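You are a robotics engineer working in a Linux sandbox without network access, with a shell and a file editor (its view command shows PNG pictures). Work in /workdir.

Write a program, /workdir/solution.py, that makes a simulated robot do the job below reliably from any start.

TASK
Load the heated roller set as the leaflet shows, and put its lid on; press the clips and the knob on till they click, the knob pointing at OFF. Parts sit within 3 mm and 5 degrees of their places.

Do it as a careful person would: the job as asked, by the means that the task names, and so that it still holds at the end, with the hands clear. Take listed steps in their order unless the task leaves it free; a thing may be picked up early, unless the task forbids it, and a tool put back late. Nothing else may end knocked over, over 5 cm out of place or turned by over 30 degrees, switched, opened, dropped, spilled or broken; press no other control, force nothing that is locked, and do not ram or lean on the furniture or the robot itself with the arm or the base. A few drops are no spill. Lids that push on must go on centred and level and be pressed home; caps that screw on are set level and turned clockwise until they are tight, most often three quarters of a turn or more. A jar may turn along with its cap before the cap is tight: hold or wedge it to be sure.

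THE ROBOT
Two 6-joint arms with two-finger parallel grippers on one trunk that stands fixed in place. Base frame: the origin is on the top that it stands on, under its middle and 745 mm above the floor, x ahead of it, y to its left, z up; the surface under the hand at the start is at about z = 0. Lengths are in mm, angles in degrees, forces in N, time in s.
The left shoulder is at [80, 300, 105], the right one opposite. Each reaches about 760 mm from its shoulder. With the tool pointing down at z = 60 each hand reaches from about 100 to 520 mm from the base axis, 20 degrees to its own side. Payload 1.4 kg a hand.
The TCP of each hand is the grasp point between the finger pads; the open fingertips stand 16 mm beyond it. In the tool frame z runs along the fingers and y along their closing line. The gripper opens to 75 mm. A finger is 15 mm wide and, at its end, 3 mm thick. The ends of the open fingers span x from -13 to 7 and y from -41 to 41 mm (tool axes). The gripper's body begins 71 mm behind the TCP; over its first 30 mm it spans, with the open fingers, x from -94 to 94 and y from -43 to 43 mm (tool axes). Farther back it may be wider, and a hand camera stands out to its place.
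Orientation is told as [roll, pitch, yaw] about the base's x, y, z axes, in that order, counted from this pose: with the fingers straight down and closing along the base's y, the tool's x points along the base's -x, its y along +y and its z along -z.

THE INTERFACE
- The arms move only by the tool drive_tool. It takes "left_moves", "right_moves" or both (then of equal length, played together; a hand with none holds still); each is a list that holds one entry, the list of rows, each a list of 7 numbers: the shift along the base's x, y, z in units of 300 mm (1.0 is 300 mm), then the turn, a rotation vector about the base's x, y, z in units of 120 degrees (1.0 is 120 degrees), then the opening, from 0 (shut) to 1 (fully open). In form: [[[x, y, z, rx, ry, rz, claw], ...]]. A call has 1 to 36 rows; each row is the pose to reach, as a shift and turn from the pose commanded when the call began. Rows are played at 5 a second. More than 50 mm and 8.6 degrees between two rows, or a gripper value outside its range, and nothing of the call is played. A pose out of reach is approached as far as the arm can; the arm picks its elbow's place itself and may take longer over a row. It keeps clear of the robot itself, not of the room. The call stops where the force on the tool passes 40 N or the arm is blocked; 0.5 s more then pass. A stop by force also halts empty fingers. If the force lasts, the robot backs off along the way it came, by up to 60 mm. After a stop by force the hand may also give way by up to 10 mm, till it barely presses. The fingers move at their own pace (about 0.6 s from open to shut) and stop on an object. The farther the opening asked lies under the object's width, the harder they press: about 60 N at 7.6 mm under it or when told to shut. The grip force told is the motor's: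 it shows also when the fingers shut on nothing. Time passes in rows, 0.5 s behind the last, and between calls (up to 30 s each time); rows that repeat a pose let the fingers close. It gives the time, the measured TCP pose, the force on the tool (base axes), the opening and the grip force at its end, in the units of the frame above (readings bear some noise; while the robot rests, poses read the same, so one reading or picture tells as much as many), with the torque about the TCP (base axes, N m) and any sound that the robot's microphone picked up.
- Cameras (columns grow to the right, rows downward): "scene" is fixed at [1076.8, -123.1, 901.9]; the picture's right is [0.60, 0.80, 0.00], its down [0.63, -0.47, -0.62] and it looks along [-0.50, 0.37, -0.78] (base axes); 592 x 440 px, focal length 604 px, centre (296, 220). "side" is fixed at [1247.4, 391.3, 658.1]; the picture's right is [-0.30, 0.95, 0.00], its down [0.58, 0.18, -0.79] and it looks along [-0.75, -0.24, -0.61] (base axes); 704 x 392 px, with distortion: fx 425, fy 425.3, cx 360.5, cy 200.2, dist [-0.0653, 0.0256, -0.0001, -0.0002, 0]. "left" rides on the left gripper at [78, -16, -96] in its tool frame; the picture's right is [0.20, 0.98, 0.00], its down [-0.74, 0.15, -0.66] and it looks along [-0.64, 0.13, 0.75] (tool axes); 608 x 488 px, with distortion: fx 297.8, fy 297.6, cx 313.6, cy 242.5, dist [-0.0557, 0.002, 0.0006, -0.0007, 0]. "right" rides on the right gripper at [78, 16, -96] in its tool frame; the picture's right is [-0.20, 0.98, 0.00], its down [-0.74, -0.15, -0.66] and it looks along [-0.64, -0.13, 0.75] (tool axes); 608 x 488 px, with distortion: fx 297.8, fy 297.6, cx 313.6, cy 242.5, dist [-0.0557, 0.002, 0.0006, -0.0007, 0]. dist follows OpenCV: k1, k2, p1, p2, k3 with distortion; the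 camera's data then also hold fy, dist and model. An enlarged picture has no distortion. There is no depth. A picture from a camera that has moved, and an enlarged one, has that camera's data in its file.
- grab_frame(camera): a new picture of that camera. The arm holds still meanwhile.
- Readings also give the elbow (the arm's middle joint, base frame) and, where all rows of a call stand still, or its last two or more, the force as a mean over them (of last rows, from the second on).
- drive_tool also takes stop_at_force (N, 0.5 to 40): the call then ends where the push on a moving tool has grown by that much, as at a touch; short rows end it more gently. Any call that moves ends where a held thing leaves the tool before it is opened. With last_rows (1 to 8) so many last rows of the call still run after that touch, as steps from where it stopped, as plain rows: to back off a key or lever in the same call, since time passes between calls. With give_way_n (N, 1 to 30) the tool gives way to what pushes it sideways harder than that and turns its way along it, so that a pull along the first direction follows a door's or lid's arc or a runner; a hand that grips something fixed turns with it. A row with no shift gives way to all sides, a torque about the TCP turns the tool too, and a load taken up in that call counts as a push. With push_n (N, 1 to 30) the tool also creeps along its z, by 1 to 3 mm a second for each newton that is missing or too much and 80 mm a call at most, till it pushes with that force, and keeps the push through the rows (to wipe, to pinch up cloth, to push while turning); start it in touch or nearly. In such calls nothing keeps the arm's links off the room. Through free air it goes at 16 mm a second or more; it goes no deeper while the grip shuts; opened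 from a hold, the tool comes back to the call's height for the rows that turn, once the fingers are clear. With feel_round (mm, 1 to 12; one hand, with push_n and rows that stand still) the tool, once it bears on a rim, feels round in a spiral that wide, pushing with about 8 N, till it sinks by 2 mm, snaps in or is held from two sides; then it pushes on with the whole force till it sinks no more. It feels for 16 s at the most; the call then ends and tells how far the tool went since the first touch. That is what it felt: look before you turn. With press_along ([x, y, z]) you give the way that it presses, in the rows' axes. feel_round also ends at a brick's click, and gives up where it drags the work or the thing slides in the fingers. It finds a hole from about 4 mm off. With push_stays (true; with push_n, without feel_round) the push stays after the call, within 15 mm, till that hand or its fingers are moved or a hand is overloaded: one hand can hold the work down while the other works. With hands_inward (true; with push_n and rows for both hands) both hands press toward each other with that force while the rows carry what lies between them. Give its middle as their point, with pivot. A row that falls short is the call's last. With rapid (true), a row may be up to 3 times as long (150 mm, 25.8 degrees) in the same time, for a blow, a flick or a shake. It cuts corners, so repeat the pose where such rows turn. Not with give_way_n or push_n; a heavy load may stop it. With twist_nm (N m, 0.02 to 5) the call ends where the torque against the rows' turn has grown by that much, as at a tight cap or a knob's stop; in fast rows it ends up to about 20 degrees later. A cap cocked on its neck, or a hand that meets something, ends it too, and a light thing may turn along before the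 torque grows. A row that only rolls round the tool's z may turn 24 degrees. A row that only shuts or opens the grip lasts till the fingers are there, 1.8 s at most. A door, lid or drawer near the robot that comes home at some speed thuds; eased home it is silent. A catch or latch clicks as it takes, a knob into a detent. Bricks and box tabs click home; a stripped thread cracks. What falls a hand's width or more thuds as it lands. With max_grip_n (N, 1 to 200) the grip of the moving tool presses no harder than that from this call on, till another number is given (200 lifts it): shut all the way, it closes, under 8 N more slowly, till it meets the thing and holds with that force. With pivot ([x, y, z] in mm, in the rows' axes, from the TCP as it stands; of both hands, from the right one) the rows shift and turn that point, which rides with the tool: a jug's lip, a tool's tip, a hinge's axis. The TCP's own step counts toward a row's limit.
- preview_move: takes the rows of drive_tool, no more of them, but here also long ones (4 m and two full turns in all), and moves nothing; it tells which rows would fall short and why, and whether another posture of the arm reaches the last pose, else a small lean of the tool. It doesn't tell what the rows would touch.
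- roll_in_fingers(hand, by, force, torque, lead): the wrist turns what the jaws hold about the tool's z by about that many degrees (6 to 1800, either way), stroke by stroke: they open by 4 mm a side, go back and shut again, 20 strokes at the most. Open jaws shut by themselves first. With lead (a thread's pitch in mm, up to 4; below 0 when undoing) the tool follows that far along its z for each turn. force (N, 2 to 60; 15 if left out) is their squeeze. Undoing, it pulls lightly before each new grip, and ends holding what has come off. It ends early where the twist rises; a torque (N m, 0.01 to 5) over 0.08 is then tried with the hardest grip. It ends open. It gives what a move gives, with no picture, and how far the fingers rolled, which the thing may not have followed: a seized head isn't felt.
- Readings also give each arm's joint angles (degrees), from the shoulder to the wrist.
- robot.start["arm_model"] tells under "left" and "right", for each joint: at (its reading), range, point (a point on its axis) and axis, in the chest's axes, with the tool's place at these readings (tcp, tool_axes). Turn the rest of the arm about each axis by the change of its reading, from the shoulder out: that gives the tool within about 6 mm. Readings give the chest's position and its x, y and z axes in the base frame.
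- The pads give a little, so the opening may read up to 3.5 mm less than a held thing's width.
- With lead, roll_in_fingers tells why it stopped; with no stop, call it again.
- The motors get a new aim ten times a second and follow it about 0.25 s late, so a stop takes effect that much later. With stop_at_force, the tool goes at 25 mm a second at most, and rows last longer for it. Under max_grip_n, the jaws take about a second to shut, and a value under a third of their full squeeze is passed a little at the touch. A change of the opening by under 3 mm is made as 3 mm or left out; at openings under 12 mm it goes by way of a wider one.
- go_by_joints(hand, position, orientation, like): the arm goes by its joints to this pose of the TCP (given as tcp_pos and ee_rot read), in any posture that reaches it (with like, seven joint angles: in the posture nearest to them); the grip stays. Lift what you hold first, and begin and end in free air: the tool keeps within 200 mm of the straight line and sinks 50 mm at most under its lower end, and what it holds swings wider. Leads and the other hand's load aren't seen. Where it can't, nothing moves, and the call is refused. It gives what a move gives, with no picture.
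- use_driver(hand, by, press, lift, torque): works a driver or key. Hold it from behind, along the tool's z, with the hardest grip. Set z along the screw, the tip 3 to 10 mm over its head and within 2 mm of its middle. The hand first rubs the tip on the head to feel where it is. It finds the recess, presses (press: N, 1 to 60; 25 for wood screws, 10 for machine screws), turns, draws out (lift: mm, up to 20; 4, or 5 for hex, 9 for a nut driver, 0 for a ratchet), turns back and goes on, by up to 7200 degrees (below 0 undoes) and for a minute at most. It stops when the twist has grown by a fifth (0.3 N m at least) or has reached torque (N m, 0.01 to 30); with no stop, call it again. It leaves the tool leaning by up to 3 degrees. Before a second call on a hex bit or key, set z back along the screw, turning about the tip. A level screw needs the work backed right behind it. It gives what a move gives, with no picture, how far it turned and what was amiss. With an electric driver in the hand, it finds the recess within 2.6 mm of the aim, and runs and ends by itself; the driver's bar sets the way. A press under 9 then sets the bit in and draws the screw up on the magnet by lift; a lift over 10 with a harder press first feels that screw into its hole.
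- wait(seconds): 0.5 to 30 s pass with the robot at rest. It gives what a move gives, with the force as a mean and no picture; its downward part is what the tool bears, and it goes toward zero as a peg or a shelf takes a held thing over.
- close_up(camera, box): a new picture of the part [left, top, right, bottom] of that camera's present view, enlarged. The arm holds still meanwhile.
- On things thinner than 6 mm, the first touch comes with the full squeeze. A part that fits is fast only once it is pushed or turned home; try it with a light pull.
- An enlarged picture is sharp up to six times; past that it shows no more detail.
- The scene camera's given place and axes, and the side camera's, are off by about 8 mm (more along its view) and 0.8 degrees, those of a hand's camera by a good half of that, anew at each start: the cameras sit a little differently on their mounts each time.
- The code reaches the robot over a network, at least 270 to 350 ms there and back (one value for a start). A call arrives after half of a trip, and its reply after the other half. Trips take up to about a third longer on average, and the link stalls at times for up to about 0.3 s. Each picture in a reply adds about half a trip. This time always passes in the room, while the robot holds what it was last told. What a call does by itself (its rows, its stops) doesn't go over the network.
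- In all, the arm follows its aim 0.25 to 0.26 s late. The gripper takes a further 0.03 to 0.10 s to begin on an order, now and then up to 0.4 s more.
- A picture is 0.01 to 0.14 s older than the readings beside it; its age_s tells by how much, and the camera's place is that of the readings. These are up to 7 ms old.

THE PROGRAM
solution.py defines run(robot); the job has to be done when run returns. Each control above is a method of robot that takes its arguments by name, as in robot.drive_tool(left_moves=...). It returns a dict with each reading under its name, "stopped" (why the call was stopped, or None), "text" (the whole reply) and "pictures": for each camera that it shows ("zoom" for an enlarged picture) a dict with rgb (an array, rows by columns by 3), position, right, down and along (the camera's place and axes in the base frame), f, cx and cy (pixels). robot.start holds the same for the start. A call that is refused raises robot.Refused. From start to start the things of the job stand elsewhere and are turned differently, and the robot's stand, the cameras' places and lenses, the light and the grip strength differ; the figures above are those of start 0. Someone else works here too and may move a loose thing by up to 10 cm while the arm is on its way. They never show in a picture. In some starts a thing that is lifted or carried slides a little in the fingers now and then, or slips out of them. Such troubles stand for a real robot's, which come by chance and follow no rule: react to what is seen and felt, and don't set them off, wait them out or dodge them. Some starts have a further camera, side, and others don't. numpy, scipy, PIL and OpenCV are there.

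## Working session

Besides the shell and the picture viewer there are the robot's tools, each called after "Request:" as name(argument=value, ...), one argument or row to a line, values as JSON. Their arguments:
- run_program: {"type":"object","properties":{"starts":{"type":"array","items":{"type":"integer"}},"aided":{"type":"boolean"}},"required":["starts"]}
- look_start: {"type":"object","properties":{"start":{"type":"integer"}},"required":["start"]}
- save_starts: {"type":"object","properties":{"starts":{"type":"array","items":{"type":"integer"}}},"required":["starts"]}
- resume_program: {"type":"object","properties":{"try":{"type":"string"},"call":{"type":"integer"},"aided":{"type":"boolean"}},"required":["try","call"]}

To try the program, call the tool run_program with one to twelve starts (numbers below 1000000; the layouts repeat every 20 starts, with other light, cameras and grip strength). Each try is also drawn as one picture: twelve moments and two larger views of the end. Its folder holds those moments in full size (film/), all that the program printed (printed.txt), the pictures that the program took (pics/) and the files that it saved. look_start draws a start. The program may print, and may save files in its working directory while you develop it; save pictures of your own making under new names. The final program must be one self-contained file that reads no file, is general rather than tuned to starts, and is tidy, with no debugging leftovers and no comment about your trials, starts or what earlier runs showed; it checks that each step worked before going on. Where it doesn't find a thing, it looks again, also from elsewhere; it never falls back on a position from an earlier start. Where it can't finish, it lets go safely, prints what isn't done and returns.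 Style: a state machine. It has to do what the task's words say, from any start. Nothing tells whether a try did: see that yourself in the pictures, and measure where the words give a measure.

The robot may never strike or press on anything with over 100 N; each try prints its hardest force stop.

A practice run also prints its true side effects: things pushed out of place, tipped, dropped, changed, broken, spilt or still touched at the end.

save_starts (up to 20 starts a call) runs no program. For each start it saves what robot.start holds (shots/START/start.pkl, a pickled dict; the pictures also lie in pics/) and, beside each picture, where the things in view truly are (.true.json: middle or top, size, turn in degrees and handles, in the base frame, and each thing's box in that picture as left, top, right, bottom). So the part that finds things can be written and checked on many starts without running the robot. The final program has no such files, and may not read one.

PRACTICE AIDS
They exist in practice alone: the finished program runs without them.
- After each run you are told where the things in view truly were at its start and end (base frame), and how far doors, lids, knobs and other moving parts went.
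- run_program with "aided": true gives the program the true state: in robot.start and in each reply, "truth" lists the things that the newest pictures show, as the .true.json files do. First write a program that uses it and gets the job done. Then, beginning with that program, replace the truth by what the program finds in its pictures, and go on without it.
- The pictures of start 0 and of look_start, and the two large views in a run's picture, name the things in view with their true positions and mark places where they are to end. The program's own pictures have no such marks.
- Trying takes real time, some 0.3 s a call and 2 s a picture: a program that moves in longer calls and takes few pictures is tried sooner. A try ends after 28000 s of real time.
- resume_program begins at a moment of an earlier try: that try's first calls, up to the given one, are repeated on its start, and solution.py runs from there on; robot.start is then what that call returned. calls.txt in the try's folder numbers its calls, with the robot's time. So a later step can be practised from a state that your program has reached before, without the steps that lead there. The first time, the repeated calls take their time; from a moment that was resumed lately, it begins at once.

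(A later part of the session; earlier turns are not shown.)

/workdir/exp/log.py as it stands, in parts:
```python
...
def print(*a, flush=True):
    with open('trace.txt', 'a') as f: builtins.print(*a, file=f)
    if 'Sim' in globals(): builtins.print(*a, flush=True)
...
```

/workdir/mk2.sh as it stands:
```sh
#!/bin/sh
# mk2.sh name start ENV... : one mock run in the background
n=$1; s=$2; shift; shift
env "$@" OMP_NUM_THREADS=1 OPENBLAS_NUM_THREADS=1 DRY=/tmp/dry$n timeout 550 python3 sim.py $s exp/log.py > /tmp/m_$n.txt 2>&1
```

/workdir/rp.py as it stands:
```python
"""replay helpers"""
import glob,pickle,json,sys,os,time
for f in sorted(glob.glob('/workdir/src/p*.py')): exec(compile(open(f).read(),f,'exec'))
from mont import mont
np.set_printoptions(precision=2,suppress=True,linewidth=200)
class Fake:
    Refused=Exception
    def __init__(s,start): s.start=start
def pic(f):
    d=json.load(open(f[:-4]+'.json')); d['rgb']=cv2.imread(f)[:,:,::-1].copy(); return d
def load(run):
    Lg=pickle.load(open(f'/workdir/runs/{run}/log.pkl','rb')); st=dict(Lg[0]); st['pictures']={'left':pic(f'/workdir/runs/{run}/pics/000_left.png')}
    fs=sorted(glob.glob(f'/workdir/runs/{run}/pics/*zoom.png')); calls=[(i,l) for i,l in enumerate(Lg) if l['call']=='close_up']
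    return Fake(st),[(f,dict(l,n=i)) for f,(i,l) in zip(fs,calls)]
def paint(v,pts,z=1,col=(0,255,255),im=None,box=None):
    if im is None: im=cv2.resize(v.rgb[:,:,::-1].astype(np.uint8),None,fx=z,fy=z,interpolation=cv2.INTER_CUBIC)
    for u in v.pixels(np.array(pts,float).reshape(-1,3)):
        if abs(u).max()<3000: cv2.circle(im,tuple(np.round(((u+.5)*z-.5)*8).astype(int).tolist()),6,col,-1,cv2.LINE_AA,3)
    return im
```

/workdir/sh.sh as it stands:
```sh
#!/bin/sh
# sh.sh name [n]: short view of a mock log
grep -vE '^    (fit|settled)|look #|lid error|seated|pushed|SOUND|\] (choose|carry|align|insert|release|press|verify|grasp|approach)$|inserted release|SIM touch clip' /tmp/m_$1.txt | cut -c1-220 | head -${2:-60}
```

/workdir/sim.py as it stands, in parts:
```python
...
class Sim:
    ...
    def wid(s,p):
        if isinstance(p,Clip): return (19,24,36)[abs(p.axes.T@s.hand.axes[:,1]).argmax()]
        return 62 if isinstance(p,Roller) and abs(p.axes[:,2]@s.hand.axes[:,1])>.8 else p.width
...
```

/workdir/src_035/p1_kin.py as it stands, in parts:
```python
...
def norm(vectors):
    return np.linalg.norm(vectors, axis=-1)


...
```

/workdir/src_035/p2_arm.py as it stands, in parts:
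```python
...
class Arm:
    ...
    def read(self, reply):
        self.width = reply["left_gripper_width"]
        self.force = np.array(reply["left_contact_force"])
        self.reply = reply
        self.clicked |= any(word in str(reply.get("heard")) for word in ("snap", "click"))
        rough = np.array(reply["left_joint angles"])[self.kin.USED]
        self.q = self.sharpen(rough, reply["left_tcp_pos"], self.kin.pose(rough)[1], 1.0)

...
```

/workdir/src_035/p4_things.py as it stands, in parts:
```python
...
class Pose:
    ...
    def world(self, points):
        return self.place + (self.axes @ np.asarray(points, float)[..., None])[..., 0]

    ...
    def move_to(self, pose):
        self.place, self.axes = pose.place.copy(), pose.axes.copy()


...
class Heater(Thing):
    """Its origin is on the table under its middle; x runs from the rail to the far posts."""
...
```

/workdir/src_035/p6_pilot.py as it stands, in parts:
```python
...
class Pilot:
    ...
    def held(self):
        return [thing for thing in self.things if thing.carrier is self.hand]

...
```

```bash
cd /workdir && ./sh.sh h7 400 | grep -v "SIM released\|SIM grasp" | sed -n '1,25p;48,100p'; cat sim.py | head -150
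```

```text
[0 0s] find_heater
[4 7s] calibrate
[18 32s] search
[34 62s] pull_heater
   SIM touch heater [573. 111.   0.] -5.7 call 37
   SIM touch heater [573. 111.   0.] -5.2 call 38
   SIM touch heater [573. 111.   0.] -5.0 call 39
   SIM touch heater [573. 111.   0.] -2.5 call 40
pull_heater: the heater is not where it was
[46 87s] find_heater
[48 90s] recover
[50 93s] search
[60 111s] pull_heater
   SIM touch heater [573. 111.   0.] -5.8 call 63
   SIM touch heater [573. 111.   0.] -4.7 call 64
   SIM touch heater [573. 111.   0.] -5.8 call 64
   SIM touch heater [573. 111.   0.] -5.0 call 65
pull_heater: the heater is not where it was
[72 136s] find_heater
[74 139s] recover
[76 142s] search
[87 164s] hook
pinch [252.7  60.1   9.4] [ 4.3 73.4 21.9 12.2 60.8 -8. ] lack 122.3
hook [-11.   74.1   0. ]
   SIM touch roller on lid top -5.5
   SIM touch roller on lid top -1.6
   SIM touch roller on lid top -0.3
   SIM touch roller on lid top -0.3
[129 290s] set_down
[142 317s] set_down
[156 342s] set_down
[169 369s] set_down
[183 394s] set_down
[197 420s] set_down
[210 443s] set_down
[223 467s] set_down
   SIM touch small roller [220.1 283.7   9. ] -1.5 call 253
[571 1087s] stretch
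pinch [235.2  79.2   9.2] [ 2.9 73.  21.9 12.7 60.7 -8.1] lack 113.2
[580 1104s] hook
pinch [231.1  80.9   9. ] [ 2.9 73.  21.9 12.7 60.7 -8.1] lack 113.1
hook [ 0.  52.7  0. ]
[587 1123s] hook
pinch [231.2 119.8   9.2] [ 4.5 70.1 31.9 -2.8 84.1  0.1] lack 12.5
hook [  0. -55.   0.]
[594 1144s] hook
pinch [230.9  75.2   9.4] [ 3.3 72.9 21.9 12.7 60.7 -8.1] lack 113.3
hook [ 0.  58.5  0. ]
   SIM touch roller on lid top -1.0
[601 1165s] hook
pinch [233.9 118.8   9.1] [ 4.6 70.  32.2 -2.9 84.1  0.1] lack 15.0
hook [  0. -55.   0.]
[618 1205s] stretch
pinch [234.5  74.2   9.2] [ 3.4 73.  21.9 12.6 60.7 -8.1] lack 114.0
[628 1222s] hook
pinch [230.4  75.4   9. ] [ 3.4 73.1 21.9 12.6 60.7 -8.1] lack 114.0
hook [ 0.  58.2  0. ]
[635 1241s] hook
pinch [230.7 119.2   9.2] [ 4.6 68.9 34.1 -3.7 84.1  0.1] lack 16.0
hook [  0. -55.   0.]
[642 1262s] hook
pinch [231.5  75.    9.1] [ 3.4 73.1 21.9 12.6 60.7 -8.1] lack 114.2
hook [ 0.  58.7  0. ]
   SIM touch roller on lid top -0.3
[649 1283s] hook
pinch [234.  118.1   9.2] [ 4.6 71.1 29.7 -1.5 84.1  0.1] lack 19.0
hook [  0. -55.   0.]
[667 1325s] stretch
pinch [235.   73.6   9.1] [ 3.5 73.2 21.9 12.5 60.8 -8.1] lack 114.9
[676 1341s] hook
pinch [235.   73.9   9.1] [ 3.5 73.2 21.9 12.5 60.8 -8.1] lack 114.7
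hook [ 0.  59.8  0. ]
[683 1361s] hook
pinch [237.4 118.7   9.1] [ 4.6 71.4 31.1 -5.2 84.1  0.4] lack 22.8
hook [  0. -55.   0.]
[690 1381s] hook
pinch [237.5  74.5   9.4] [ 3.5 73.2 21.9 12.5 60.8 -8.1] lack 115.4
hook [ 0.  59.3  0. ]
"""rough offline mock: python3 sim.py START [exp files]"""
from rp import *
COL=[(120,70,170),(235,100,140),(50,170,165)]
DRY=os.environ.get('DRY','/tmp/dry')
class Refused(Exception): pass
class Sim:
    Refused=Refused
    def __init__(s,n):
        s.start=pickle.load(open(f'/workdir/shots/{n}/start.pkl','rb')); s.rng=np.random.default_rng(n); s.t=0; s.pics=0; s.calls=0
        s.arm=Arm(s); s.kin=s.arm.kin; s.q=s.arm.q.copy(); s.aim=s.q.copy(); s.cmd=Pose(*s.kin.pose(s.q)); s.width=75.
        s.H=Heater(); s.C=Calibration(s.kin,s.start,s.H); sd=np.sqrt(np.diag(s.C.cov)); sd[24:30]=0; s.C.x=s.C.x+0.7*sd*s.rng.normal(size=36)
        T=[t for f in glob.glob(f'/workdir/shots/{n}/pics/*.true.json') for t in json.load(open(f))['things']]
        h=[t for t in T if 'heater' in t['name']][0]; s.C.x[33:]=[*h['centre'][:2],wrap(h['yaw']-180)]; s.H.move_to(Pose([*h['centre'][:2],0],turn(2,wrap(h['yaw']-180))))
        s.parts=[]; s.H.place[0]+=float(os.environ.get('DX',0)); s.C.x[33]=s.H.place[0]
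        def add(p,x,y,a=0): p.move_to(s.H@Pose([x,y,MAT],turn(2,a))); s.parts.append(p)
        for i in range(3):
            for j in range(4): add(Roller((i+j)%3),-205-66*i,-58+66*j)
        for i in range(4): add(Clip(),-60+60*i,145,(-5,6,-8,5)[i])
        add(Knob(),-125,145,-40)
        if 'Lid' in globals(): add(Lid(),275,40,90)
        if os.environ.get('FALL'):
            k,x,y,a=map(int,os.environ['FALL'].split(',')); s.parts[k].move_to(Pose([x,y,MAT],turn(2,a))@s.parts[k].on_its_side)
        if os.environ.get('HFALL'):
            k,x,y,a=map(int,os.environ['HFALL'].split(',')); s.parts[k].move_to(s.H@Pose([x,y,MAT],turn(2,a))@s.parts[k].on_its_side)
        if os.environ.get('CFALL'):
            k,x,y,a,st=map(int,os.environ['CFALL'].split(',')); s.parts[12+k].move_to(s.H@Pose([x,y,MAT],turn(2,a))@FallenClip.STANCES[st])
        if os.environ.get('HMOVE'):
            d=np.array([*map(float,os.environ['HMOVE'].split(',')),0]); s.H.place=s.H.place+d; s.C.x[33:35]+=d[:2]
        if os.environ.get('PMOVE'):
            k,x,y=map(int,os.environ['PMOVE'].split(',')); s.parts[k].place=s.parts[k].place+[x,y,0]
        if os.environ.get('CLIP'): s.parts[12].place=s.H.world([-72,118,MAT])
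        s.hand=Hand(); s.held=None; s.fixed=False; s.push=0; s.sound=''; s.worst=99
    def true(s):
        s.load=s.kin.weight(s.q)-Arm.STIFFNESS*(s.aim-s.q); s.hand.move_to(s.C.tool(s.q,s.load))
        if s.held and s.fixed:
            d=(s.hand@s.held.hold).place-s.held.place
            if d[2]>9: s.fixed=False
            d[2]=0
            if isinstance(s.held,Roller):
                for t in [s.H]+[t for t in s.parts if t.place[2]>45]: t.place=t.place+d
                s.C.x[33:35]+=d[:2]
        elif s.held: s.held.move_to(s.hand@s.held.hold)
    def step(s,aim,lag=True):
        s.aim,aim=aim,aim-s.push-(Arm.LAG_ROWS*(aim-s.aim) if lag else 0); g=Arm.FRICTION_PER_LOAD*abs(s.kin.weight(s.q)); q=np.clip(s.q,aim-Arm.FRICTION[0]-g,aim+Arm.FRICTION[1]+g)
        s.q=q+(abs(q-s.q)>.03)*np.minimum(Arm.SCATTER*.5,abs(q-s.q))*s.rng.normal(size=6); s.true()
        if isinstance(s.held,Roller):
            lid=s.parts[-1]; r=s.held; pts=r.world(np.vstack([circle(z*Z,r.radius,36,0)[:,:3] for z in np.arange(0,62,1.)]))
            moved=0*Z; now=r.place.copy(); way=(now-getattr(s,'last',now))*[1,1,0]; s.last=now
            for _ in range(60):
                l=lid.local(pts); d=distances(l,lid.solids[1:]); k=d.argmin()
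                if d[k]>-.1: break
                n=-(lid.axes@(l[k]*[1,1,0])); n/=norm(n); w=way/(norm(way)+1e-9)
                ang=np.clip(wrap(bearing(w)-bearing(n)),-22,22); step=.4*turn(2,ang)@n; lid.place=lid.place+step; moved=moved+step
            if norm(moved): print('   SIM pushed lid',moved,'to',s.H.local(lid.place),'at roller z %.1f'%r.local(pts[k])[2])
            d=distances(lid.local(pts),lid.solids[:1]).min()
            if d<0: print('   SIM touch roller on lid top',round(d,1))
        sp=s.hand.spheres(s.width); P=s.hand.world(sp[:,:3])
        for t in [s.H]+s.parts:
            if t is not s.held:
                d=(t.distances(P)-sp[:,3]).min()
                if d<-1 and d<s.worst-1: print('   SIM touch',getattr(t,'name','heater'),t.place,round(d,1),'call',s.calls); s.worst=d
    def rep(s):
        s.calls+=1; d={k:v for k,v in s.start.items() if k!='pictures'}; p,R=s.kin.pose(s.q); s.worst=99
        d.update({'left_tcp_pos':list(np.round(p,1)),'left_joint angles':list(np.round(np.insert(s.q,2,0),1)),'time':s.t,'text':'','heard':s.sound,'left_gripper_width':s.width,'stopped':None}); s.sound=''; return d
    def grip(s,w):
        if s.held and w>s.width+1:
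            p=s.held; s.held=None; l=s.H.local(p.place); seats=np.vstack([Heater.POSTS.reshape(-1,3),Heater.SLOTS,Heater.SPINDLE,[38,0,51]]); k=norm((seats-l)[:,:2]).argmin()
            print('   SIM released',p.name,'off',l-seats[k],'tilt %.1f'%np.degrees(np.arccos(p.axes[2,2])),'yaw %.1f'%bearing(s.H.axes.T@p.axes[:,0]),'t %.0f'%s.t)
            if isinstance(p,Lid) and l[2]<70 and norm((seats[-1]-l)[:2])<20: p.move_to(s.H@Pose([*l[:2],51.2 if abs(seats[-1]-l)[:2].max()<3.2 else 57.5],s.H.axes.T@turn(2,bearing(p.axes[:,0]))))
            elif abs(p.axes[2,2])<.5 and isinstance(p,Clip): p.move_to(Pose(p.middle*[1,1,0]+MAT*Z,turn(2,bearing(p.axes[:,2])))@FallenClip.STANCES[int(abs(p.axes[2,1])>.7)])
            elif abs(p.axes[2,2])<.5: p.move_to(Pose(p.middle*[1,1,0]+MAT*Z,turn(2,bearing(p.axes[:,2])))@p.on_its_side)
            elif norm((seats[k]-l)[:2])<4 and not isinstance(p,Lid): p.move_to(s.H@Pose(seats[k]))
            else: p.move_to(Pose(p.place*[1,1,0]+((113.2 if l[2]>104 else 96) if isinstance(p,Lid) and l[2]>80 else MAT)*Z,turn(2,bearing(p.axes[:,0]))))
        if not s.held and w<s.width:
            for p in s.parts:
                if p.distances(s.hand.world([[0,0,k] for k in (0,5,10,15)])).min()<0 and w<s.wid(p):
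                    s.held=p; s.fixed=p.place[2]>45 and not isinstance(p,Lid); p.attach(s.hand); y=p.hold.world([0,0,31 if s.wid(p)==62 else 18 if s.wid(p)==36 else p.GRASP[2]])[1]; p.hold.place[1]-=y; print('   SIM grasp',p.name,s.H.local(p.place),'side %.1f'%y,'lean %.0f'%np.degrees(np.arccos(-s.hand.axes[2,2])),'heading %.0f'%bearing(s.hand.axes[:,2]))
        s.width=max(w,s.wid(s.held)-1.5 if s.held else 0)
    def wid(s,p):
        if isinstance(p,Clip): return (19,24,36)[abs(p.axes.T@s.hand.axes[:,1]).argmax()]
        return 62 if isinstance(p,Roller) and abs(p.axes[:,2]@s.hand.axes[:,1])>.8 else p.width
    def drive_tool(s,left_moves,**k):
        r=np.array(left_moves[0]); assert 1<=len(r)<=36; pr=np.zeros(7); c0=s.cmd
        for w in r:
            assert norm(w[:3]-pr[:3])*300<=50 and norm(spin_of(spin(w[3:6]*120)@spin(pr[3:6]*120).T))<=8.6 and 0<=w[6]<=1; pr=w
            s.cmd=Pose(c0.place+w[:3]*300,spin(w[3:6]*120)@c0.axes); s.grip(w[6]*75); s.step(s.kin.solve(s.cmd.place,s.cmd.axes)[0])
        s.t+=len(r)*.2+.85; return s.rep()
    def go_by_joints(s,hand,position,orientation,**k):
        s.cmd=Pose(position,Rotation.from_euler('xyz',orientation,degrees=True).as_matrix()@turn(1,180)); s.step(s.kin.solve(s.cmd.place,s.cmd.axes)[0],False); s.t+=1.5; return s.rep()
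    def grab_frame(s,camera): return s.rep()
    def wait(s,seconds): s.t+=seconds; return s.rep()
    def close_up(s,camera,box):
        s.true(); s.pics+=1; s.t+=.5; K=2
        F,CX,CY=(262.7,313.9,242.3) if box[2]-box[0]>600 else (lambda z:(297.8*z,(313.6-box[0])*z,(242.5-box[1])*z))(608/(box[2]-box[0]))
        v=View(dict(rgb=np.zeros((486*K,608*K,3)),f=F*K,cx=CX*K,cy=CY*K),s.q,s.load,s.width); s.C.place_view(v); im=np.full((486*K,608*K,3),(130,133,140),np.uint8)
        def hull(P,c):
            P=np.array(P,float).reshape(-1,3); z=(P-v.place)@v.axes[:,2]
            if z.max()<12: return
            if z.min()<10:
                a,b=P[z>=10],P[z<10]; za,zb=z[z>=10],z[z<10]; P=np.vstack([a,(a[:,None]+(b-a[:,None])*((za[:,None]-10)/(za[:,None]-zb))[...,None]).reshape(-1,3)])
            cv2.fillConvexPoly(im,cv2.convexHull(np.int32(np.round(v.pixels(P)*4))),tuple(int(x) for x in c),shift=2)
        def cyl(t,c,r,z0,z1,col): hull(t.world(np.vstack([circle(np.array([c[0],c[1],z]),r,40,0)[:,:3] for z in (z0,z1)])),col)
        def bx(t,x,y,z,col): hull(t.world(np.array(list(product(x,y,z)))),col)
        bx(s.H,(-155,155),(-95,95),(9,51),(225,220,205)); bx(s.H,(-70,146),(-83,83),(51,51),(160,162,170)); cyl(s.H,Heater.SPINDLE,8.3,51.4,51.4,(90,90,95)); items=[]
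        for size in range(3):
            for p in Heater.POSTS[size]:
                cyl(s.H,p,Heater.RING_RADII[size],51.2,51.2,COL[size])
                if not any(norm(t.place-s.H.world(p))<1 for t in s.parts): items.append((s.H.world(p),lambda p=p,size=size:cyl(s.H,p,Heater.POST_RADII[size],51,95,(190,185,180))))
        def draw(t):
            if isinstance(t,Roller):
                c=np.array(COL[t.colour]); cyl(t,(0,0),t.radius,0,4,c*.7); cyl(t,(0,0),t.radius-1.2,4,58,c*.7); cyl(t,(0,0),t.radius,58,62,c*.7)
                if t.local(v.place)[2]<0: cyl(t,(0,0),t.radius,0,0,c*.8); cyl(t,(0,0),t.radius*.55,0,0,c*.4)
                if t.local(v.place)[2]>62: cyl(t,(0,0),t.radius,62,62,c); cyl(t,(0,0),3,62,62,(250,250,250))
            elif isinstance(t,Clip):
                for k in (-1,1):
                    for pc in ([(5,0),(10.4,0),(10.4,9),(8.5,17),(3.2,17),(3.2,4)],[(8.5,17),(8.25,36),(6,36),(2,22.4),(2,17.5)],[(-2,17.5),(2,17.5),(2,22.4),(-2,22.4)]): hull(t.world([[x*k,y,z] for x,z in pc for y in (-12,12)]),(30,30,32))
            elif isinstance(t,Knob): cyl(t,(0,0),13.2,0,16.8,(60,60,62)); bx(t,(1.3,13),(-1.3,1.3),(16.8,16.8),(230,230,230))
            else:
                old=im.copy(); hull(t.world(t.BODY_SHAPE),(150,110,190)); im[:]=cv2.addWeighted(old,.6,im,.4,0); cyl(t,(0,0),10.4,72,90,(90,50,130)); hull(t.world(t.HEAD_SHAPE),(110,65,160))
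        items+=[(t.place,lambda t=t:draw(t)) for t in s.parts]
        for _,f in sorted(items,key=lambda i:-norm((i[0]-v.place)[:2])): f()
        for o in s.hand.outlines(s.width): hull(o,(45,43,42))
        im=cv2.resize(im,(608,486),interpolation=cv2.INTER_AREA); im=np.clip(im+s.rng.normal(0,2,im.shape),0,255).astype(np.uint8); cv2.imwrite(DRY+'/%03d.png'%s.pics,im[:,:,::-1])
        p,R=s.kin.pose(s.q); A=R@s.C.mount_axes; s.calls+=1
        return dict(stopped=None,text='',pictures=dict(zoom=dict(rgb=im,f=F,cx=CX,cy=CY,position=list(p+R@s.C.mount_place),right=A[:,0],down=A[:,1],along=A[:,2])))
_follow=Arm.follow
def follow(self,path,push=0*Z,learn=False):
    s=getattr(self.robot,'r',self.robot)
    if push[2]<-20: s.sound='snap'
    keep=self.payload; self.payload=0; r=_follow(self,path,0*Z,learn); self.payload=keep; return r
Arm.follow=follow
if __name__=='__main__':
    os.makedirs(DRY,exist_ok=True); sim=Sim(int(sys.argv[1]))
    for f in sys.argv[2:]: exec(compile(open(f).read(),f,'exec'))
    _look2=Pilot.look
    def look2(self):
        v=_look2(self); a=[t for t in self.things if isinstance(t,Lid)]
        if a and os.environ.get('SKIP'): print('      lid error before look (heater frame)',self.heater.local(a[0].place)-sim.H.local(sim.parts[-1].place))
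        return v
    Pilot.look=look2
    if os.environ.get('SKIP'):
        n=int(os.environ['SKIP']); _init=Loader.calibrate
        def init(self):
            _init(self); done=self.jobs[:n]; del self.jobs[:n]
            for j in done:
                p=j.make(); p.move_to(self.heater@j.seat); p.attach(self.heater); self.things.append(p)
                t=[t for t in sim.parts if t.name==j.name and t.place[2]<20][0]; t.move_to(sim.H@j.seat)
            return self.search
        Loader.calibrate=init
    os.chdir(DRY); t0=time.process_time(); run(sim); print('sim time %.0f pics %d calls %d cpu %.0f'%(sim.t,sim.pics,sim.calls,time.process_time()-t0))
```

```bash
cd /workdir && python3 - <<'EOF'
s=open('sim.py').read()
s=s.replace("""        elif s.held: s.held.move_to(s.hand@s.held.hold)
""","""        elif s.held: s.held.move_to(s.hand@s.held.hold)
        if getattr(s,'post',None) is not None:
            d=(s.hand.place-s.post)*[1,1,0]; s.post=s.hand.place.copy()
            for t in [s.H]+[t for t in s.parts if t.place[2]>45]: t.place=t.place+d
            s.C.x[33:35]+=d[:2]
""")
s=s.replace("""        s.width=max(w,s.wid(s.held)-1.5 if s.held else 0)
""","""        s.width=max(w,s.wid(s.held)-1.5 if s.held else 0)
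        if w>5: s.post=None
        elif not s.held and getattr(s,'post',None) is None and 60<s.hand.place[2]<100 and norm((s.H.world(Heater.POSTS.reshape(-1,3))-s.hand.place)[:,:2]).min()<8: s.post=s.hand.place.copy(); print('   SIM grasp post')
""")
open('sim.py','w').write(s)
EOF
(./mk2.sh h1 7 HMOVE=30,0 & ./mk2.sh h2 7 HMOVE=21,21; wait); (./mk2.sh h7 11 HMOVE=21,-21 & ./mk2.sh h9 11 HMOVE=12,27; wait); for n in h1 h2 h7 h9; do echo "== $n"; ./sh.sh $n 22 | grep -v "SIM touch heater"; tail -2 /tmp/m_$n.txt | cut -c1-200; done
```

```text
Still running in the background as job /tmp/bash_jobs.1000/abd18e19b337 (pid 5015).
```

```bash
cd /workdir && for s in 0 1 2 3 5 6 9 10 11; do echo "=== $s"; grep -E "^(found|examined|heater)|\] (examine|make_room|push_heater|set_down|tell_ends|recover)|^[a-z_]+: " runs/035_start$s/trace.txt | cut -c1-150 | tr '\n' '|' | sed 's/array//g; s/  */ /g' | cut -c1-1500; echo; done
```

```text
=== 0
found [('Clip', ([539., 269., 28.]), False), ('Clip', ([480., 266., 26.]), False), ('Clip', ([661., 270., 26.]), False), ('Clip', ar|[60 171s] set_down|approach: things are not where they were|[69 195s] recover|found [('Clip', ([544., 267., 26.]), False), ('Clip', ([661., 270., 24.]), False), ('Clip', ([598., 269., 26.]), False), ('Clip', ar|carry: the arm was stopped: stopped in row 11 (left hand): the held thing left the tool; the commanded pose is now the measured one|[131 329s] recover|found [('Clip', ([660., 270., 25.]), False), ('FallenClip', ([568., 273., 19.]), True), ('FallenClip', ([509., 266., 20.]), True)]|[173 466s] tell_ends|[188 490s] make_room|[195 506s] set_down|[202 525s] tell_ends|[224 566s] set_down|approach: the arm was stopped: stopped in row 4 (left hand): the arm was blocked; the commanded pose is now the measured one|[237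 603s] recover|found [('Clip', ([660., 270., 25.]), False), ('FallenClip', ([568., 274., 19.]), True), ('FallenClip', ([509., 265., 19.]), True)]|[425 1045s] tell_ends|[434 1062s] set_down|[488 1181s] examine|examined [567.9 271.6 20.3] [-1. -0. -0.1] z heading 173 truth [([436.0, 47.0, 69.0], -179.0, 0), ([580.0, 271.0, 19.0], -7.0, 94)]|[494 1194s] examine|examined [509. 265. 20.1] [-1. -0. -0.1] z heading -3 truth [([436.0, 47.0, 69.0], -179.0, 0), ([580.0, 271.0, 19.0], -7.0, 94)]|[500 1208s] make_room|[507 1225s] set_down|[514 1244s] examine|examined [275.6 283.8 17.7] [-1. -0. -0.1] z heading -140 truth [([436.0, 47.0, 69.0], -1

=== 1
found [('Clip', ([552., 282., 27.]), False), ('Clip', ([493., 282., 26.]), False), ('Clip', ([675., 280., 25.]), False), ('Clip', ar|[53 151s] set_down|[550 1097s] set_down|[567 1138s] set_down|

=== 2
found [('Clip', ([607., 269., 25.]), False), ('Clip', ([669., 267., 26.]), False), ('Clip', ([487., 268., 26.]), False), ('Clip', ar|[48 142s] set_down|approach: things are not where they were|[57 165s] recover|found [('Clip', ([608., 269., 26.]), False), ('Clip', ([671., 267., 25.]), False), ('Clip', ([547., 267., 27.]), False), ('FallenCli|approach: things are not where they were|[162 430s] recover|found [('Clip', ([608., 267., 26.]), False), ('Clip', ([669., 267., 25.]), False), ('Clip', ([547., 267., 27.]), False), ('FallenCli|approach: things are not where they were|[182 530s] recover|found [('Clip', ([606., 268., 26.]), False), ('Clip', ([669., 267., 26.]), False), ('Clip', ([547., 268., 28.]), False), ('FallenCli|grasp: the arm was stopped: stopped in row 7 (left hand): the held thing left the tool; the commanded pose is now the measured one|[227 679s] recover|found [('Clip', ([606., 268., 26.]), False), ('Clip', ([669., 267., 26.]),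 False), ('Clip', ([547., 268., 28.]), False), ('FallenCli|[472 1156s] examine|examined [485. 237.3 22.1] [-0. 1. 0.] z heading -93 truth [([430.0, 116.0, 69.0], 180.0, 0), ([430.0, 82.0, 69.0], 180.0, 0)]|[478 1169s] make_room|[484 1184s] set_down|[491 1210s] examine|examined [275.6 213.6 21.3] [0. 1. 0.] z heading 120 truth [([430.0, 116.0, 69.0], 180.0, 0), ([430.0, 82.0, 69.0], 180.0, 0)]|[503 1238s] set_down|[577 1390s] set_down|[594 1430s] set_down|

=== 3
found [('Clip', ([605., 267., 26.]), False), ('Clip', ([668., 266., 26.]), False), ('Clip', ([487., 265., 27.]), False), ('Clip', ar|[60 168s] set_down|approach: things are not where they were|[305 641s] recover|found [('Clip', ([608., 265., 25.]), False), ('Clip', ([487., 264., 25.]), False), ('Clip', ([535., 289., 27.]), True), ('FallenClip|[394 859s] examine|examined [544. 293.4 21.6] [0. 1. 0.] z heading 94 truth [([638.0, 267.0, 19.0], 5.0, 94), ([432.0, 83.0, 69.0], -179.0, 0)]|[400 870s] examine|examined [635.9 263.3 20.1] [-1. -0. -0.1] z heading -175 truth [([638.0, 267.0, 19.0], 5.0, 94), ([432.0, 83.0, 69.0], -179.0, 0)]|[406 884s] make_room|[413 902s] set_down|[422 927s] examine|examined [216. 247.6 22.2] [-0. 1. 0.] z heading -84 truth [([638.0, 267.0, 19.0], 5.0, 94), ([432.0, 83.0, 69.0], -179.0, 0)]|[434 956s] set_down|[474 1032s] make_room|[480 1046s] set_down|[487 1065s] examine|examined [296.4 280.5 19.3] [-1. 0. -0.1] z heading 139 truth [([297.0, 283.0, 19.0], -41.0, 94), ([432.0, 83.0, 69.0], -179.0, 0)]|[560 1205s] set_down|[577 1245s] set_down|

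=== 5
found [('Clip', ([547., 276., 28.]), False), ('Clip', ([489., 276., 26.]), False), ('Clip', ([669., 273., 26.]), False), ('Clip', ar|approach: things are not where they were|[41 119s] recover|found [('Clip', ([548., 274., 27.]), False), ('Clip', ([671., 272., 25.]), False), ('FallenClip', ([491., 305., 19.]), True), ('Fall|[75 249s] set_down|align: the hand does not come to its place|[100 302s] recover|[101 305s] set_down|approach: things are not where they were|[171 446s] recover|found [('Clip', ([549., 274., 27.]), False), ('Clip', ([668., 273., 25.]), False), ('FallenClip', ([493., 303., 18.]), True), ('Fall|press: the arm was stopped: stopped in row 1 (left hand): the arm was blocked; the commanded pose is now the measured one|[394 868s] recover|[434 938s] examine|examined [490.6 304.5 21.4] [0. 1. 0.] z heading 86 truth [([426.0, 89.0, 69.0], 179.0, 0), ([633.0, 266.0, 19.0], -3.0, 94)]|[440 949s] examine|examined [633.7 269. 20. ] [-1. 0. -0.1] z heading -2 truth [([426.0, 89.0, 69.0], 179.0, 0), ([633.0, 266.0, 19.0], -3.0, 94)]|[446 962s] make_room|[453 979s] set_down|[461 1000s] examine|examined [219.2 278.2 20.7] [-0. 1. 0.] z heading -64 truth [([426.0, 89.0, 69.0], 179.0, 0), ([633.0, 266.0, 19.0], -3.0, 94)]|[474 1031s] set_down|[514 1106s] make_room|[522 1124s] set_down|[529 1144s] examine|examined [217.3 246.2 19.8] [-1. -0. -0.1] z heading -80 truth [([426.0, 89.0, 69.0], 179.0, 0), ([215.0, 243.0, 19.0], -80.0, 94)]|[535 1156s] make_room|[542 1175s] set_down|

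=== 6
found [('Clip', ([609., 262., 26.]), False), ('Clip', ([672., 259., 26.]), False), ('Clip', ([490., 266., 27.]), False), ('Clip', ar|[55 151s] set_down|found [('FallenClip', ([460., 269., 18.]), True)]|[444 922s] examine|examined [460.2 269.4 19.1] [-1. -0. -0.1] z heading 174 truth [([428.0, 123.0, 69.0], 179.0, 0), ([427.0, 89.0, 69.0], 179.0, 0)]|[450 950s] make_room|[458 970s] set_down|[465 992s] examine|examined [216. 179.7 19.4] [-1. 0. -0.1] z heading 100 truth [([428.0, 123.0, 69.0], 179.0, 0), ([427.0, 89.0, 69.0], 179.0, 0)]|[539 1133s] set_down|set_down: the arm was stopped: stopped in row 8 (left hand): the held thing left the tool; the commanded pose is now the measured one|[540 1136s] recover|found []|[555 1180s] set_down|[570 1217s] set_down|

=== 9
found [('Clip', ([539., 264., 28.]), False), ('Clip', ([479., 265., 27.]), False), ('Clip', ([659., 260., 26.]), False), ('Clip', ar|approach: things are not where they were|[35 108s] recover|found [('Clip', ([539., 264., 28.]), False), ('Clip', ([659., 260., 26.]), False), ('Clip', ([598., 262., 26.]), False), ('Clip', ar|approach: things are not where they were|[41 120s] recover|found [('Clip', ([539., 263., 28.]), False), ('Clip', ([660., 259., 26.]), False), ('Clip', ([600., 260., 26.]), False), ('FallenCli|[73 236s] set_down|[438 933s] examine|examined [482.9 293. 21.2] [0. 1. 0.] z heading 84 truth [([425.0, 126.0, 69.0], 180.0, 0), ([425.0, 92.0, 69.0], 179.0, 0)]|[444 944s] make_room|[451 960s] set_down|[458 977s] examine|examined [217.8 280.8 22.9] [0. 1. 0.] z heading 39 truth [([425.0, 126.0, 69.0], 180.0, 0), ([425.0, 92.0, 69.0], 179.0, 0)]|[464 990s] make_room|[470 1004s] set_down|[477 1019s] examine|examined [217.4 247.2 23.4] [ 0. 1. -0.] z heading 42 truth [([425.0, 126.0, 69.0], 180.0, 0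), ([425.0, 92.0, 69.0], 179.0, 0)]|[490 1047s] set_down|[563 1188s] set_down|[579 1226s] set_down|

=== 10
found [('Clip', ([674., 261., 26.]), False), ('Clip', ([494., 262., 27.]), False), ('Clip', ([552., 262., 28.]), False), ('Clip', ar|[57 158s] set_down|align: the hand does not come to its place|[195 437s] recover|approach: things are not where they were|[393 811s] recover|found [('Clip', ([676., 261., 25.]), False), ('Clip', ([614., 261., 26.]), False)]|[495 1002s] set_down|[511 1041s] set_down|

=== 11
found [('Clip', ([565., 277., 28.]), False), ('Clip', ([688., 272., 25.]), False), ('Clip', ([506., 277., 27.]), False), ('Clip', ar|[73 212s] set_down|approach: things are not where they were|[432 898s] recover|found [('Clip', ([687., 273., 26.]), False), ('FallenClip', ([630., 304., 21.]), True)]|[483 1033s] examine|examined [629.2 303.3 22. ] [ 0. 1. -0.] z heading 81 truth [([434.0, 131.0, 69.0], 178.0, 0), ([620.0, 304.0, 21.0], 171.0, 90)]|[489 1043s] make_room|[496 1059s] set_down|[503 1078s] examine|examined [235.3 84.9 21.9] [0. 1. 0.] z heading 41 truth [([434.0, 131.0, 69.0], 178.0, 0), ([226.0, 86.0, 21.0], 131.0, 90)]|[516 1106s] set_down|[594 1259s] set_down|[612 1301s] set_down|
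```

```bash
cat /tmp/bash_jobs.1000/abd18e19b337/stdout | cut -c1-200
```

```text
== h1
[0 0s] find_heater
[4 7s] calibrate
[18 32s] search
[32 59s] pull_heater
   SIM grasp post
   SIM grasp large roller [-201.6  139.9    9. ] side -0.3 lean 28 heading -28
[52 99s] hook
pinch [277.5  39.9   9.4] [ 5.4 73.  22.7 16.1 61.9 -8.6] lack 132.5
hook [-40.4  93.3   0. ]
[59 121s] hook
pinch [251.9 128.1   9.4] [ 3.3 66.  39.8 -2.6 84.7  0.4] lack 0.1
[61 125s] set_down
   SIM released large roller off [-54.3  96.6 -45.4] tilt 0.3 yaw 18.2 t 134
   SIM grasp large roller [-172.3  168.6    9. ] side -0.4 lean 61 heading -10
   SIM released large roller off [ 0.  -0.1 16.5] tilt 0.1 yaw 4.8 t 167
   SIM grasp large roller [-333.6    7.9    9. ] side -0.7 lean 52 heading -80
t 869.8500000000004 troubles ['left 0']
sim time 870 pics 140 calls 468 cpu 79
== h2
[0 0s] find_heater
[4 7s] calibrate
[18 31s] search
[30 55s] pull_heater
   SIM grasp post
   SIM grasp large roller [-208.   118.9    9. ] side -0.6 lean 28 heading -29
[48 91s] hook
pinch [270.9  18.9   9.6] [10.9 71.  22.7 21.4 90.9  1.8] lack 139.3
hook [-32.6 114.7   0. ]
   SIM touch roller on lid top -5.6
   SIM touch roller on lid top -2.2
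[55 113s] hook
pinch [247.1 126.7   9.3] [ 1.8 66.2 39.5 -2.5 84.7  0.4] lack 0.3
[57 118s] set_down
   SIM released large roller off [-61.   75.7 -45.4] tilt 0.2 yaw 20.5 t 126
   SIM grasp large roller [-179.   147.7    9. ] side -0.0 lean 60 heading -10
   SIM released large roller off [-0.1  0.  15.5] tilt 0.7 yaw 8.3 t 158
   SIM grasp large roller [-274.    52.9    9. ] side -0.9 lean 52 heading 11
  look #485 due seen at [575.9 333.6 118. ] lean 40 heading -55
  look #487 due seen at [561.7 296.6 209.9] lean 42 heading -35
== h7
[0 0s] find_heater
[4 7s] calibrate
[18 32s] search
[34 62s] pull_heater
   SIM grasp post
   SIM grasp large roller [-200.7  159.8    9. ] side 0.1 lean 28 heading -3
[52 98s] hook
pinch [278.7  59.9   9.2] [ 4.3 73.4 21.9 12.2 60.8 -8. ] lack 122.7
hook [-37.2  74.3   0. ]
   SIM touch roller on lid top -2.6
[59 118s] hook
pinch [245.9 128.2   9.5] [ 3.8 64.7 41.1 -4.5 84.1 -0.1] lack 0.0
[61 123s] set_down
   SIM released large roller off [-61.3  91.2 -46.7] tilt 0.8 yaw 3.4 t 131
   SIM grasp large roller [-179.3  163.2    9. ] side -0.6 lean 60 heading -21
   SIM released large roller off [-0.2  0.4 15.3] tilt 0.3 yaw -1.3 t 165
   SIM grasp large roller [-266.7   93.8    9. ] side 0.1 lean 52 heading 9
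t 889.3999999999999 troubles ['things are not where they were', 'left 0']
sim time 889 pics 144 calls 479 cpu 80
== h9
[0 0s] find_heater
[4 7s] calibrate
[18 32s] search
   SIM grasp large roller [-216.1  112.6    9. ] side -0.6 lean 28 heading 4
[40 75s] hook
pinch [263.4  12.6   9.3] [10.  70.6 21.9 20.6 90.3  1.2] lack 140.2
hook [-20.2 122.    0. ]
[47 97s] hook
pinch [244.9 127.4   9.3] [ 0.2 69.9 32.5 -3.2 84.1  0.1] lack 9.6
hook [ -4.9 -55.    0. ]
   SIM touch roller on lid top -0.2
   SIM touch roller on lid top -3.4
   SIM touch roller on lid top -1.8
   SIM touch roller on lid top -1.0
[54 118s] hook
pinch [242.8  77.6   9.2] [ -0.3  71.4  21.9  18.7  61.6 -10.3] lack 115.7
hook [-0.3 56.4  0. ]
   SIM touch roller on lid top -3.7
   SIM touch roller on lid top -1.2
[61 140s] hook
pinch [240.5 128.4   9.2] [ 0.1 67.5 37.3 -5.6 84.1  0.1] lack 6.3
hook [  0. -55.   0.]
t 987.7499999999998 troubles ['things are not where they were', 'left 0']
sim time 988 pics 149 calls 509 cpu 101
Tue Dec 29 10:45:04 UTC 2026
```

```bash
cd /workdir && for s in 5 10; do echo "== $s"; grep -n -B14 -A6 "hand does not come" runs/035_start$s/trace.txt | cut -c1-170; done; echo; grep -n -B3 "things are not where" runs/035_start{3,10,11,2}/trace.txt | cut -c1-190
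```

```text
== 5
63-  look #83 due seen at [349.2 267.3 163.8] lean 8 heading -3
64-[83 268s] choose
65-[83 268s] approach
66-  look #85   at [373.7 279.1 101.7] lean 56 heading -25
67-  look #87   at [374.1 280.6  63.2] lean 57 heading -25
68-    settled 1.2
69-[87 277s] grasp
70-[89 282s] carry
71-  look #91 due seen at [593.1 100.7 169.8] lean 56 heading -20
72-    fit large roller [594.1  99.9 116. ] 1.00 0.72 moved [-0.  -0.3  0.2]
73-[91 286s] align
74-  look #93   at [660.3  77.5 152.1] lean 54 heading -20
75-    fit large roller [659.9  77.4  98.4] 1.00 0.72 moved [ 0.1 -0.1  0.2]
76-    settled 3.8
77:align: the hand does not come to its place
78-[100 302s] recover
79-[101 305s] carry
80-[101 305s] set_down
81-    settled 2.0
82-  look #108  seen at [332.3 266.5 162.9] lean 8 heading -4
83-[108 323s] choose
== 10
169-seated medium roller True [-2.1  0.3  0.5] [0.1 0.7 0. ]
170-[177 400s] choose
171-[177 400s] approach
172-  look #179  seen at [351.5 120.4 103.1] lean 48 heading -80
173-  look #181   at [351.7 125.7  63.8] lean 48 heading -81
174-    settled 1.4
175-[182 412s] grasp
176-[184 415s] carry
177-  look #186 due seen at [567.3 139.4 170.3] lean 48 heading -22
178-    fit medium roller [567.9 139.7 120.8] 1.00 0.57 moved [-0.8  1.   1.3]
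179-[186 420s] align
180-  look #188 due seen at [618.6 115.7 149.8] lean 46 heading -23
181-    fit medium roller [618.3 115.5 100.3] 1.00 0.40 moved [ 0.4 -0.3  0.1]
182-    settled 2.7
183:align: the hand does not come to its place
184-[195 437s] recover
185-[196 440s] carry
186-  look #198 due seen at [567.6 137.6 172.9] lean 47 heading -22
187-    fit medium roller [567.7 137.9 123.6] 1.00 0.52 moved [-0.5  0.4  0.1]
188-[198 442s] align
189-  look #200 due seen at [618.8 116.9 147.9] lean 45 heading -23

runs/035_start3/trace.txt-301-  look #305 due seen at [488.6 268.7  79.8] lean 17 heading -4
runs/035_start3/trace.txt-302-    fit clip [546.2 265.8   9. ] 0.25 1.02 moved [0. 0. 0.]
runs/035_start3/trace.txt-303-    fit clip [550.7 270.3   9. ] 0.04 0.85 moved [0. 0. 0.]
runs/035_start3/trace.txt:304:approach: things are not where they were
--
runs/035_start10/trace.txt-386-  look #393 due seen at [613.1 262.8  77.9] lean 33 heading -8
runs/035_start10/trace.txt-387-    fit clip [636.6 356.    9. ] 0.00 1.08 moved [0. 0. 0.]
runs/035_start10/trace.txt-388-    fit clip [636.6 351.5   9. ] 0.00 1.05 moved [0. 0. 0.]
runs/035_start10/trace.txt:389:approach: things are not where they were
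--
runs/035_start11/trace.txt-409-  look #432 due seen at [628.7 277.8  86.6] lean 34 heading -9
runs/035_start11/trace.txt-410-    fit clip [626.7 274.8   9. ] 0.19 0.87 moved [0. 0. 0.]
runs/035_start11/trace.txt-411-    fit clip [631.2 274.8   9. ] 0.30 1.07 moved [0. 0. 0.]
runs/035_start11/trace.txt:412:approach: things are not where they were
--
runs/035_start2/trace.txt-45-  look #57   at [374.4 279.7  99.8] lean 56 heading -43
runs/035_start2/trace.txt-46-    fit clip [487.3 267.7   9. ] 0.16 0.83 moved [0. 0. 0.]
runs/035_start2/trace.txt-47-    fit clip [491.8 266.2   9. ] 0.30 1.00 moved [0. 0. 0.]
runs/035_start2/trace.txt:48:approach: things are not where they were
--
runs/035_start2/trace.txt-158-    fit clip [487.3 254.   20.1] 0.36 1.15 moved [0. 0. 0.]
runs/035_start2/trace.txt-159-  look #162   at [279.6 260.6  62.3] lean 56 heading -79
runs/035_start2/trace.txt-160-    fit clip [487.3 254.   20.1] 0.22 1.42 moved [0. 0. 0.]
runs/035_start2/trace.txt:161:approach: things are not where they were
--
runs/035_start2/trace.txt-175-[180 495s] approach
runs/035_start2/trace.txt-176-  look #182   at [277.  259.7  99.3] lean 57 heading -72
runs/035_start2/trace.txt-177-    fit clip [487.4 254.1  20.1] 0.27 1.17 moved [0. 0. 0.]
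runs/035_start2/trace.txt:178:approach: things are not where they were
```

```bash
cd /workdir && ./sh.sh h2 400 | grep -v "SIM touch heater" | tail -50 | cut -c1-160
```

```text
   SIM released large roller off [ 0.3  0.1 15.5] tilt 0.6 yaw -31.1 t 188
   SIM grasp large roller [-340.   -13.1    9. ] side -0.3 lean 40 heading -71
   SIM released large roller off [-1.6  0.7 12.5] tilt 0.9 yaw 48.3 t 220
   SIM grasp large roller [-208.   -79.1    9. ] side 0.1 lean 32 heading -72
   SIM released large roller off [ 0.4  0.3 17.4] tilt 0.2 yaw 43.3 t 248
   SIM grasp medium roller [-274.   118.9    9. ] side 0.1 lean 57 heading -82
   SIM released medium roller off [-0.4  0.1 14.5] tilt 0.6 yaw 58.9 t 281
   SIM grasp medium roller [-340.    52.9    9. ] side -0.6 lean 48 heading -72
   SIM released medium roller off [-0.   0.  15.6] tilt 0.6 yaw 52.2 t 313
   SIM grasp medium roller [-274.   -79.1    9. ] side 0.2 lean 40 heading -75
   SIM released medium roller off [ 0.5 -0.1 16.5] tilt 0.4 yaw 59.1 t 347
   SIM grasp medium roller [-208.   -13.1    9. ] side -0.3 lean 28 heading -37
   SIM released medium roller off [ 0.6  0.1 15.4] tilt 0.4 yaw 15.6 t 375
   SIM grasp small roller [-274.   -13.1    9. ] side -0.2 lean 56 heading -40
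   SIM released small roller off [ 1.3 -1.4 16.8] tilt 0.4 yaw 9.5 t 405
   SIM grasp small roller [-340.   -79.1    9. ] side -0.4 lean 44 heading -53
   SIM released small roller off [ 0.1 -0.  15.7] tilt 0.8 yaw 35.6 t 439
   SIM grasp small roller [-208.    52.9    9. ] side 0.1 lean 36 heading -20
   SIM released small roller off [-0.2  0.1 14.8] tilt 0.6 yaw 2.8 t 470
   SIM grasp small roller [-340.   118.9    9. ] side -0.4 lean 24 heading -64
   SIM released small roller off [ 0.3  1.1 15.4] tilt 0.5 yaw 51.8 t 529
   SIM grasp clip [ 57.  123.9   9. ] side 0.8 lean 32 heading -7
   SIM released clip off [ 1.7 -0.8  6.5] tilt 0.4 yaw 0.0 t 561
   SIM grasp clip [-118.   -72.    51.2] side -0.5 lean 13 heading 1
   SIM released clip off [0. 0. 0.] tilt 0.0 yaw 0.0 t 579
   SIM grasp clip [-63.  123.9   9. ] side -0.3 lean 32 heading -15
   SIM released clip off [1.  1.1 5.4] tilt 1.1 yaw 7.3 t 608
   SIM grasp clip [-118.   -38.    51.2] side -0.1 lean 13 heading -0
   SIM released clip off [0. 0. 0.] tilt 0.0 yaw 0.0 t 626
   SIM grasp clip [ -3.  123.9   9. ] side -0.2 lean 16 heading -3
   SIM released clip off [0.2 1.1 5.3] tilt 1.0 yaw 8.9 t 657
   SIM grasp clip [-118.    -4.    51.2] side -0.9 lean 13 heading 1
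   SIM released clip off [0. 0. 0.] tilt 0.0 yaw 0.0 t 675
   SIM grasp clip [117.  123.9   9. ] side -0.9 lean 44 heading -16
   SIM released clip off [10.2  3.2  3.8] tilt 10.5 yaw 19.1 t 707
verify: the clip is not on its seat
[397 728s] recover
[399 731s] search
search: no clip was found
[415 760s] recover
[417 764s] search
search: no clip was found
[433 795s] recover
[435 799s] search
search: no clip was found
[451 829s] recover
[453 833s] search
search: no clip was found
[469 862s] recover
[471 866s] search
```

```bash
cd /workdir && grep -n -B26 -A22 "released clip off \[10.2" /tmp/m_h2.txt | cut -c1-170; sed -n '/^class Clip/,/^class Knob/p' src/p4_things.py
```

```text
486-   SIM touch clip [436.  129.1  51.2] -1.1 call 368
487-[369 678s] verify
488-  look #370  seen at [433.5 128.8 116.6] lean 13 heading 0
489-    fit clip [435.1 128.8  54. ] 1.00 1.12 moved [-1.4 -0.1  2.8]
490-seated clip True [-1.4 -0.1  2.8] [ 1.  -1.1  0.9]
491-[370 678s] choose
492-[370 678s] approach
493-  look #372 due seen at [665.8 258.9  82. ] lean 44 heading -17
494-  look #374   at [667.  259.   42.5] lean 44 heading -16
495-    settled 0.7
496-[374 687s] grasp
497-   SIM grasp clip [117.  123.9   9. ] side -0.9 lean 44 heading -16
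498-[376 691s] carry
499-  look #378 due seen at [385.  163.3 130.5] lean 44 heading 1
500-    fit clip [389.4 163.2  97.4] 0.45 0.73 moved [0. 0. 0.]
501-    fit clip [380.5 160.1  99.8] 0.79 0.80 moved [-8.9 -3.2  2.5]
502-    fit clip [388.7 160.4  97.6] 0.67 0.72 moved [-0.6 -2.8  9.2]
503-    fit clip [378.3 159.6  83.9] 0.57 0.73 moved [-11.1  -3.7   4.5]
504-[379 696s] align
505-  look #381  seen at [435.8 165.  112.4] lean 54 heading 1
506-    fit clip [435.8 163.8  81.3] 0.81 0.80 moved [-0.6 -0.1  0. ]
507-    settled 0.2
508-[383 703s] insert
509-    settled 0.4
510-inserted release [-0.5  0.3  4.9]
511-[385 707s] release
512:   SIM released clip off [10.2  3.2  3.8] tilt 10.5 yaw 19.1 t 707
513-[387 711s] press
514-  look #389  seen at [432.9 162.9 114.6] lean 13 heading -0
515-    fit clip [436.5 162.9  51.2] 0.26 0.72 moved [0. 0. 0.]
516-seated clip False [0. 0. 0.] [0. 0. 0.]
517-[390 714s] verify
518-  look #391  seen at [432.9 162.9 114.6] lean 13 heading -1
519-    fit clip [436.5 162.9  51.2] 0.28 0.65 moved [0. 0. 0.]
520-seated clip False [0. 0. 0.] [0. 0. 0.]
521-  look #393 due seen at [424.8 164.4 139.9] lean 20 heading -50
522-    fit clip [436.5 163.   51.2] 0.00 0.48 moved [0. 0. 0.]
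523-seated clip False [0. 0. 0.] [0. 0. 0.]
524-  look #395 due seen at [430.5 153.6 139.8] lean 20 heading 10
525-    fit clip [436.5 162.9  51.2] 0.00 0.68 moved [0. 0. 0.]
526-seated clip False [0. 0. 0.] [0. 0. 0.]
527-  look #397 due seen at [425.4 158.8 138.7] lean 20 heading -20
528-    fit clip [436.5 162.9  51.2] 0.37 0.95 moved [0. 0. 0.]
529-seated clip False [0. 0. 0.] [0. 0. 0.]
530-    fit clip [436.5 162.9  51.2] 0.00 1.85 moved [0. 0. 0.]
531-    fit clip [436.5 162.9  61.2] 0.07 2.45 moved [0. 0. 0.]
532-    fit clip [436.5 162.9  71.2] 0.06 2.95 moved [0. 0. 0.]
533-    fit clip [436.5 162.9  81.2] 0.07 2.72 moved [0. 0. 0.]
534-verify: the clip is not on its seat
class Clip(Part):
    """Its jaws face each other along x; the slot between them runs along y.

    It is taken across its jaws only to get it out of a tight place.
    """

    name, width, lift = "clip", 24.0, 10.5
    SYMMETRY, FLATS, GIVE, CLICKS, HEIGHT = 180, 90, 13, True, 36.0
    GRASP, LEANS = np.array([-4, 0, 33]), range(16, 53, 4)
    SPINS = [end + skew for end in (0, 180) for skew in (-22, -11, 0, 11, 22, 90)]
    HOVER, ENTRY, ENGAGED, DEPTHS, RELEASE = 30, 21, 14.3, (6, 12), 3
    PRESS = np.array([-3, 0, 40])
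    JAW = [(3.2, 17.5), (3.2, 4), (5, 0), (10.4, 0), (10.4, 9), (8.5, 17), (8.25, 36), (6, 36),
           (2, 22.4)]
    PROFILE = np.vstack([JAW, np.flip(JAW, 0) * [-1, 1]])
    SECTION = cv2.fillPoly(np.zeros((400, 400), np.uint8), [np.int32(4 * PROFILE + [200, 128])], 1)

    def __init__(self):
        super().__init__([box((-10, 10), (-12, 12), (0, 14)),
                          box((-8.4, 8.4), (-12, 12), (14, self.HEIGHT))])

    def twin(self):
        return Clip()

    def as_fallen(self, by_ends):
        level = Pose([*self.middle[:2], MAT], turn(2, bearing(self.axes[:, 2])))
        return FallenClip(level.inverse() @ self, by_ends)

    @property
    def held_badly(self):
        return super().held_badly or abs(self.hold.axes[1, 0]) > 0.7

    def grasps(self):
        poses, spins, drawbacks = super().grasps()
        return poses, spins, drawbacks + 60 * (spins % 180 == 90)

    def edges(self, eye):
        """The edges beside which the eye sees past the clip."""
        edges = prism(self.PROFILE, 12, 2.2, GLOSSY if self.lies else DARK, eye)
        across = np.cross(edges[:, :3] - eye, edges[:, 3:6])
        across *= (np.sign((across * edges[:, 6:9]).sum(1)) / (norm(across) + 1e-9))[:, None]
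        sights = edges[:, :3] + 1.5 * across - eye
        shares = 1 + np.arange(-40, 41, 1.5) / norm(sights)[:, None]
        x, y, z = np.moveaxis(eye + shares[..., None] * sights[:, None], -1, 0)
        inside = self.SECTION[tuple(np.int32(np.clip([4 * z + 128, 4 * x + 200], 0, 399)))]
        return edges[~(inside * (abs(y) < 12)).any(1)]


class FallenClip(Fallen, Clip):
    """It lies on a jaw or on a flat side."""

    SYMMETRY, TURN_STEP, SKEWS = 360, 20, (-22, -11, 0, 11, 22)
    GRASP, doubtful = np.array([0, 0, Clip.HEIGHT / 2]), True
    STANCES = Pose([-18, 0, 11.1], turn(1, 94.6)), Pose([-18, 0, 12], turn(1, 90) @ turn(2, 90))

    def __init__(self, stance, by_ends=False):
        super().__init__()
        self.stance, self.by_ends = stance, by_ends
        if by_ends:
            self.width = self.HEIGHT


class Knob(Part):
```

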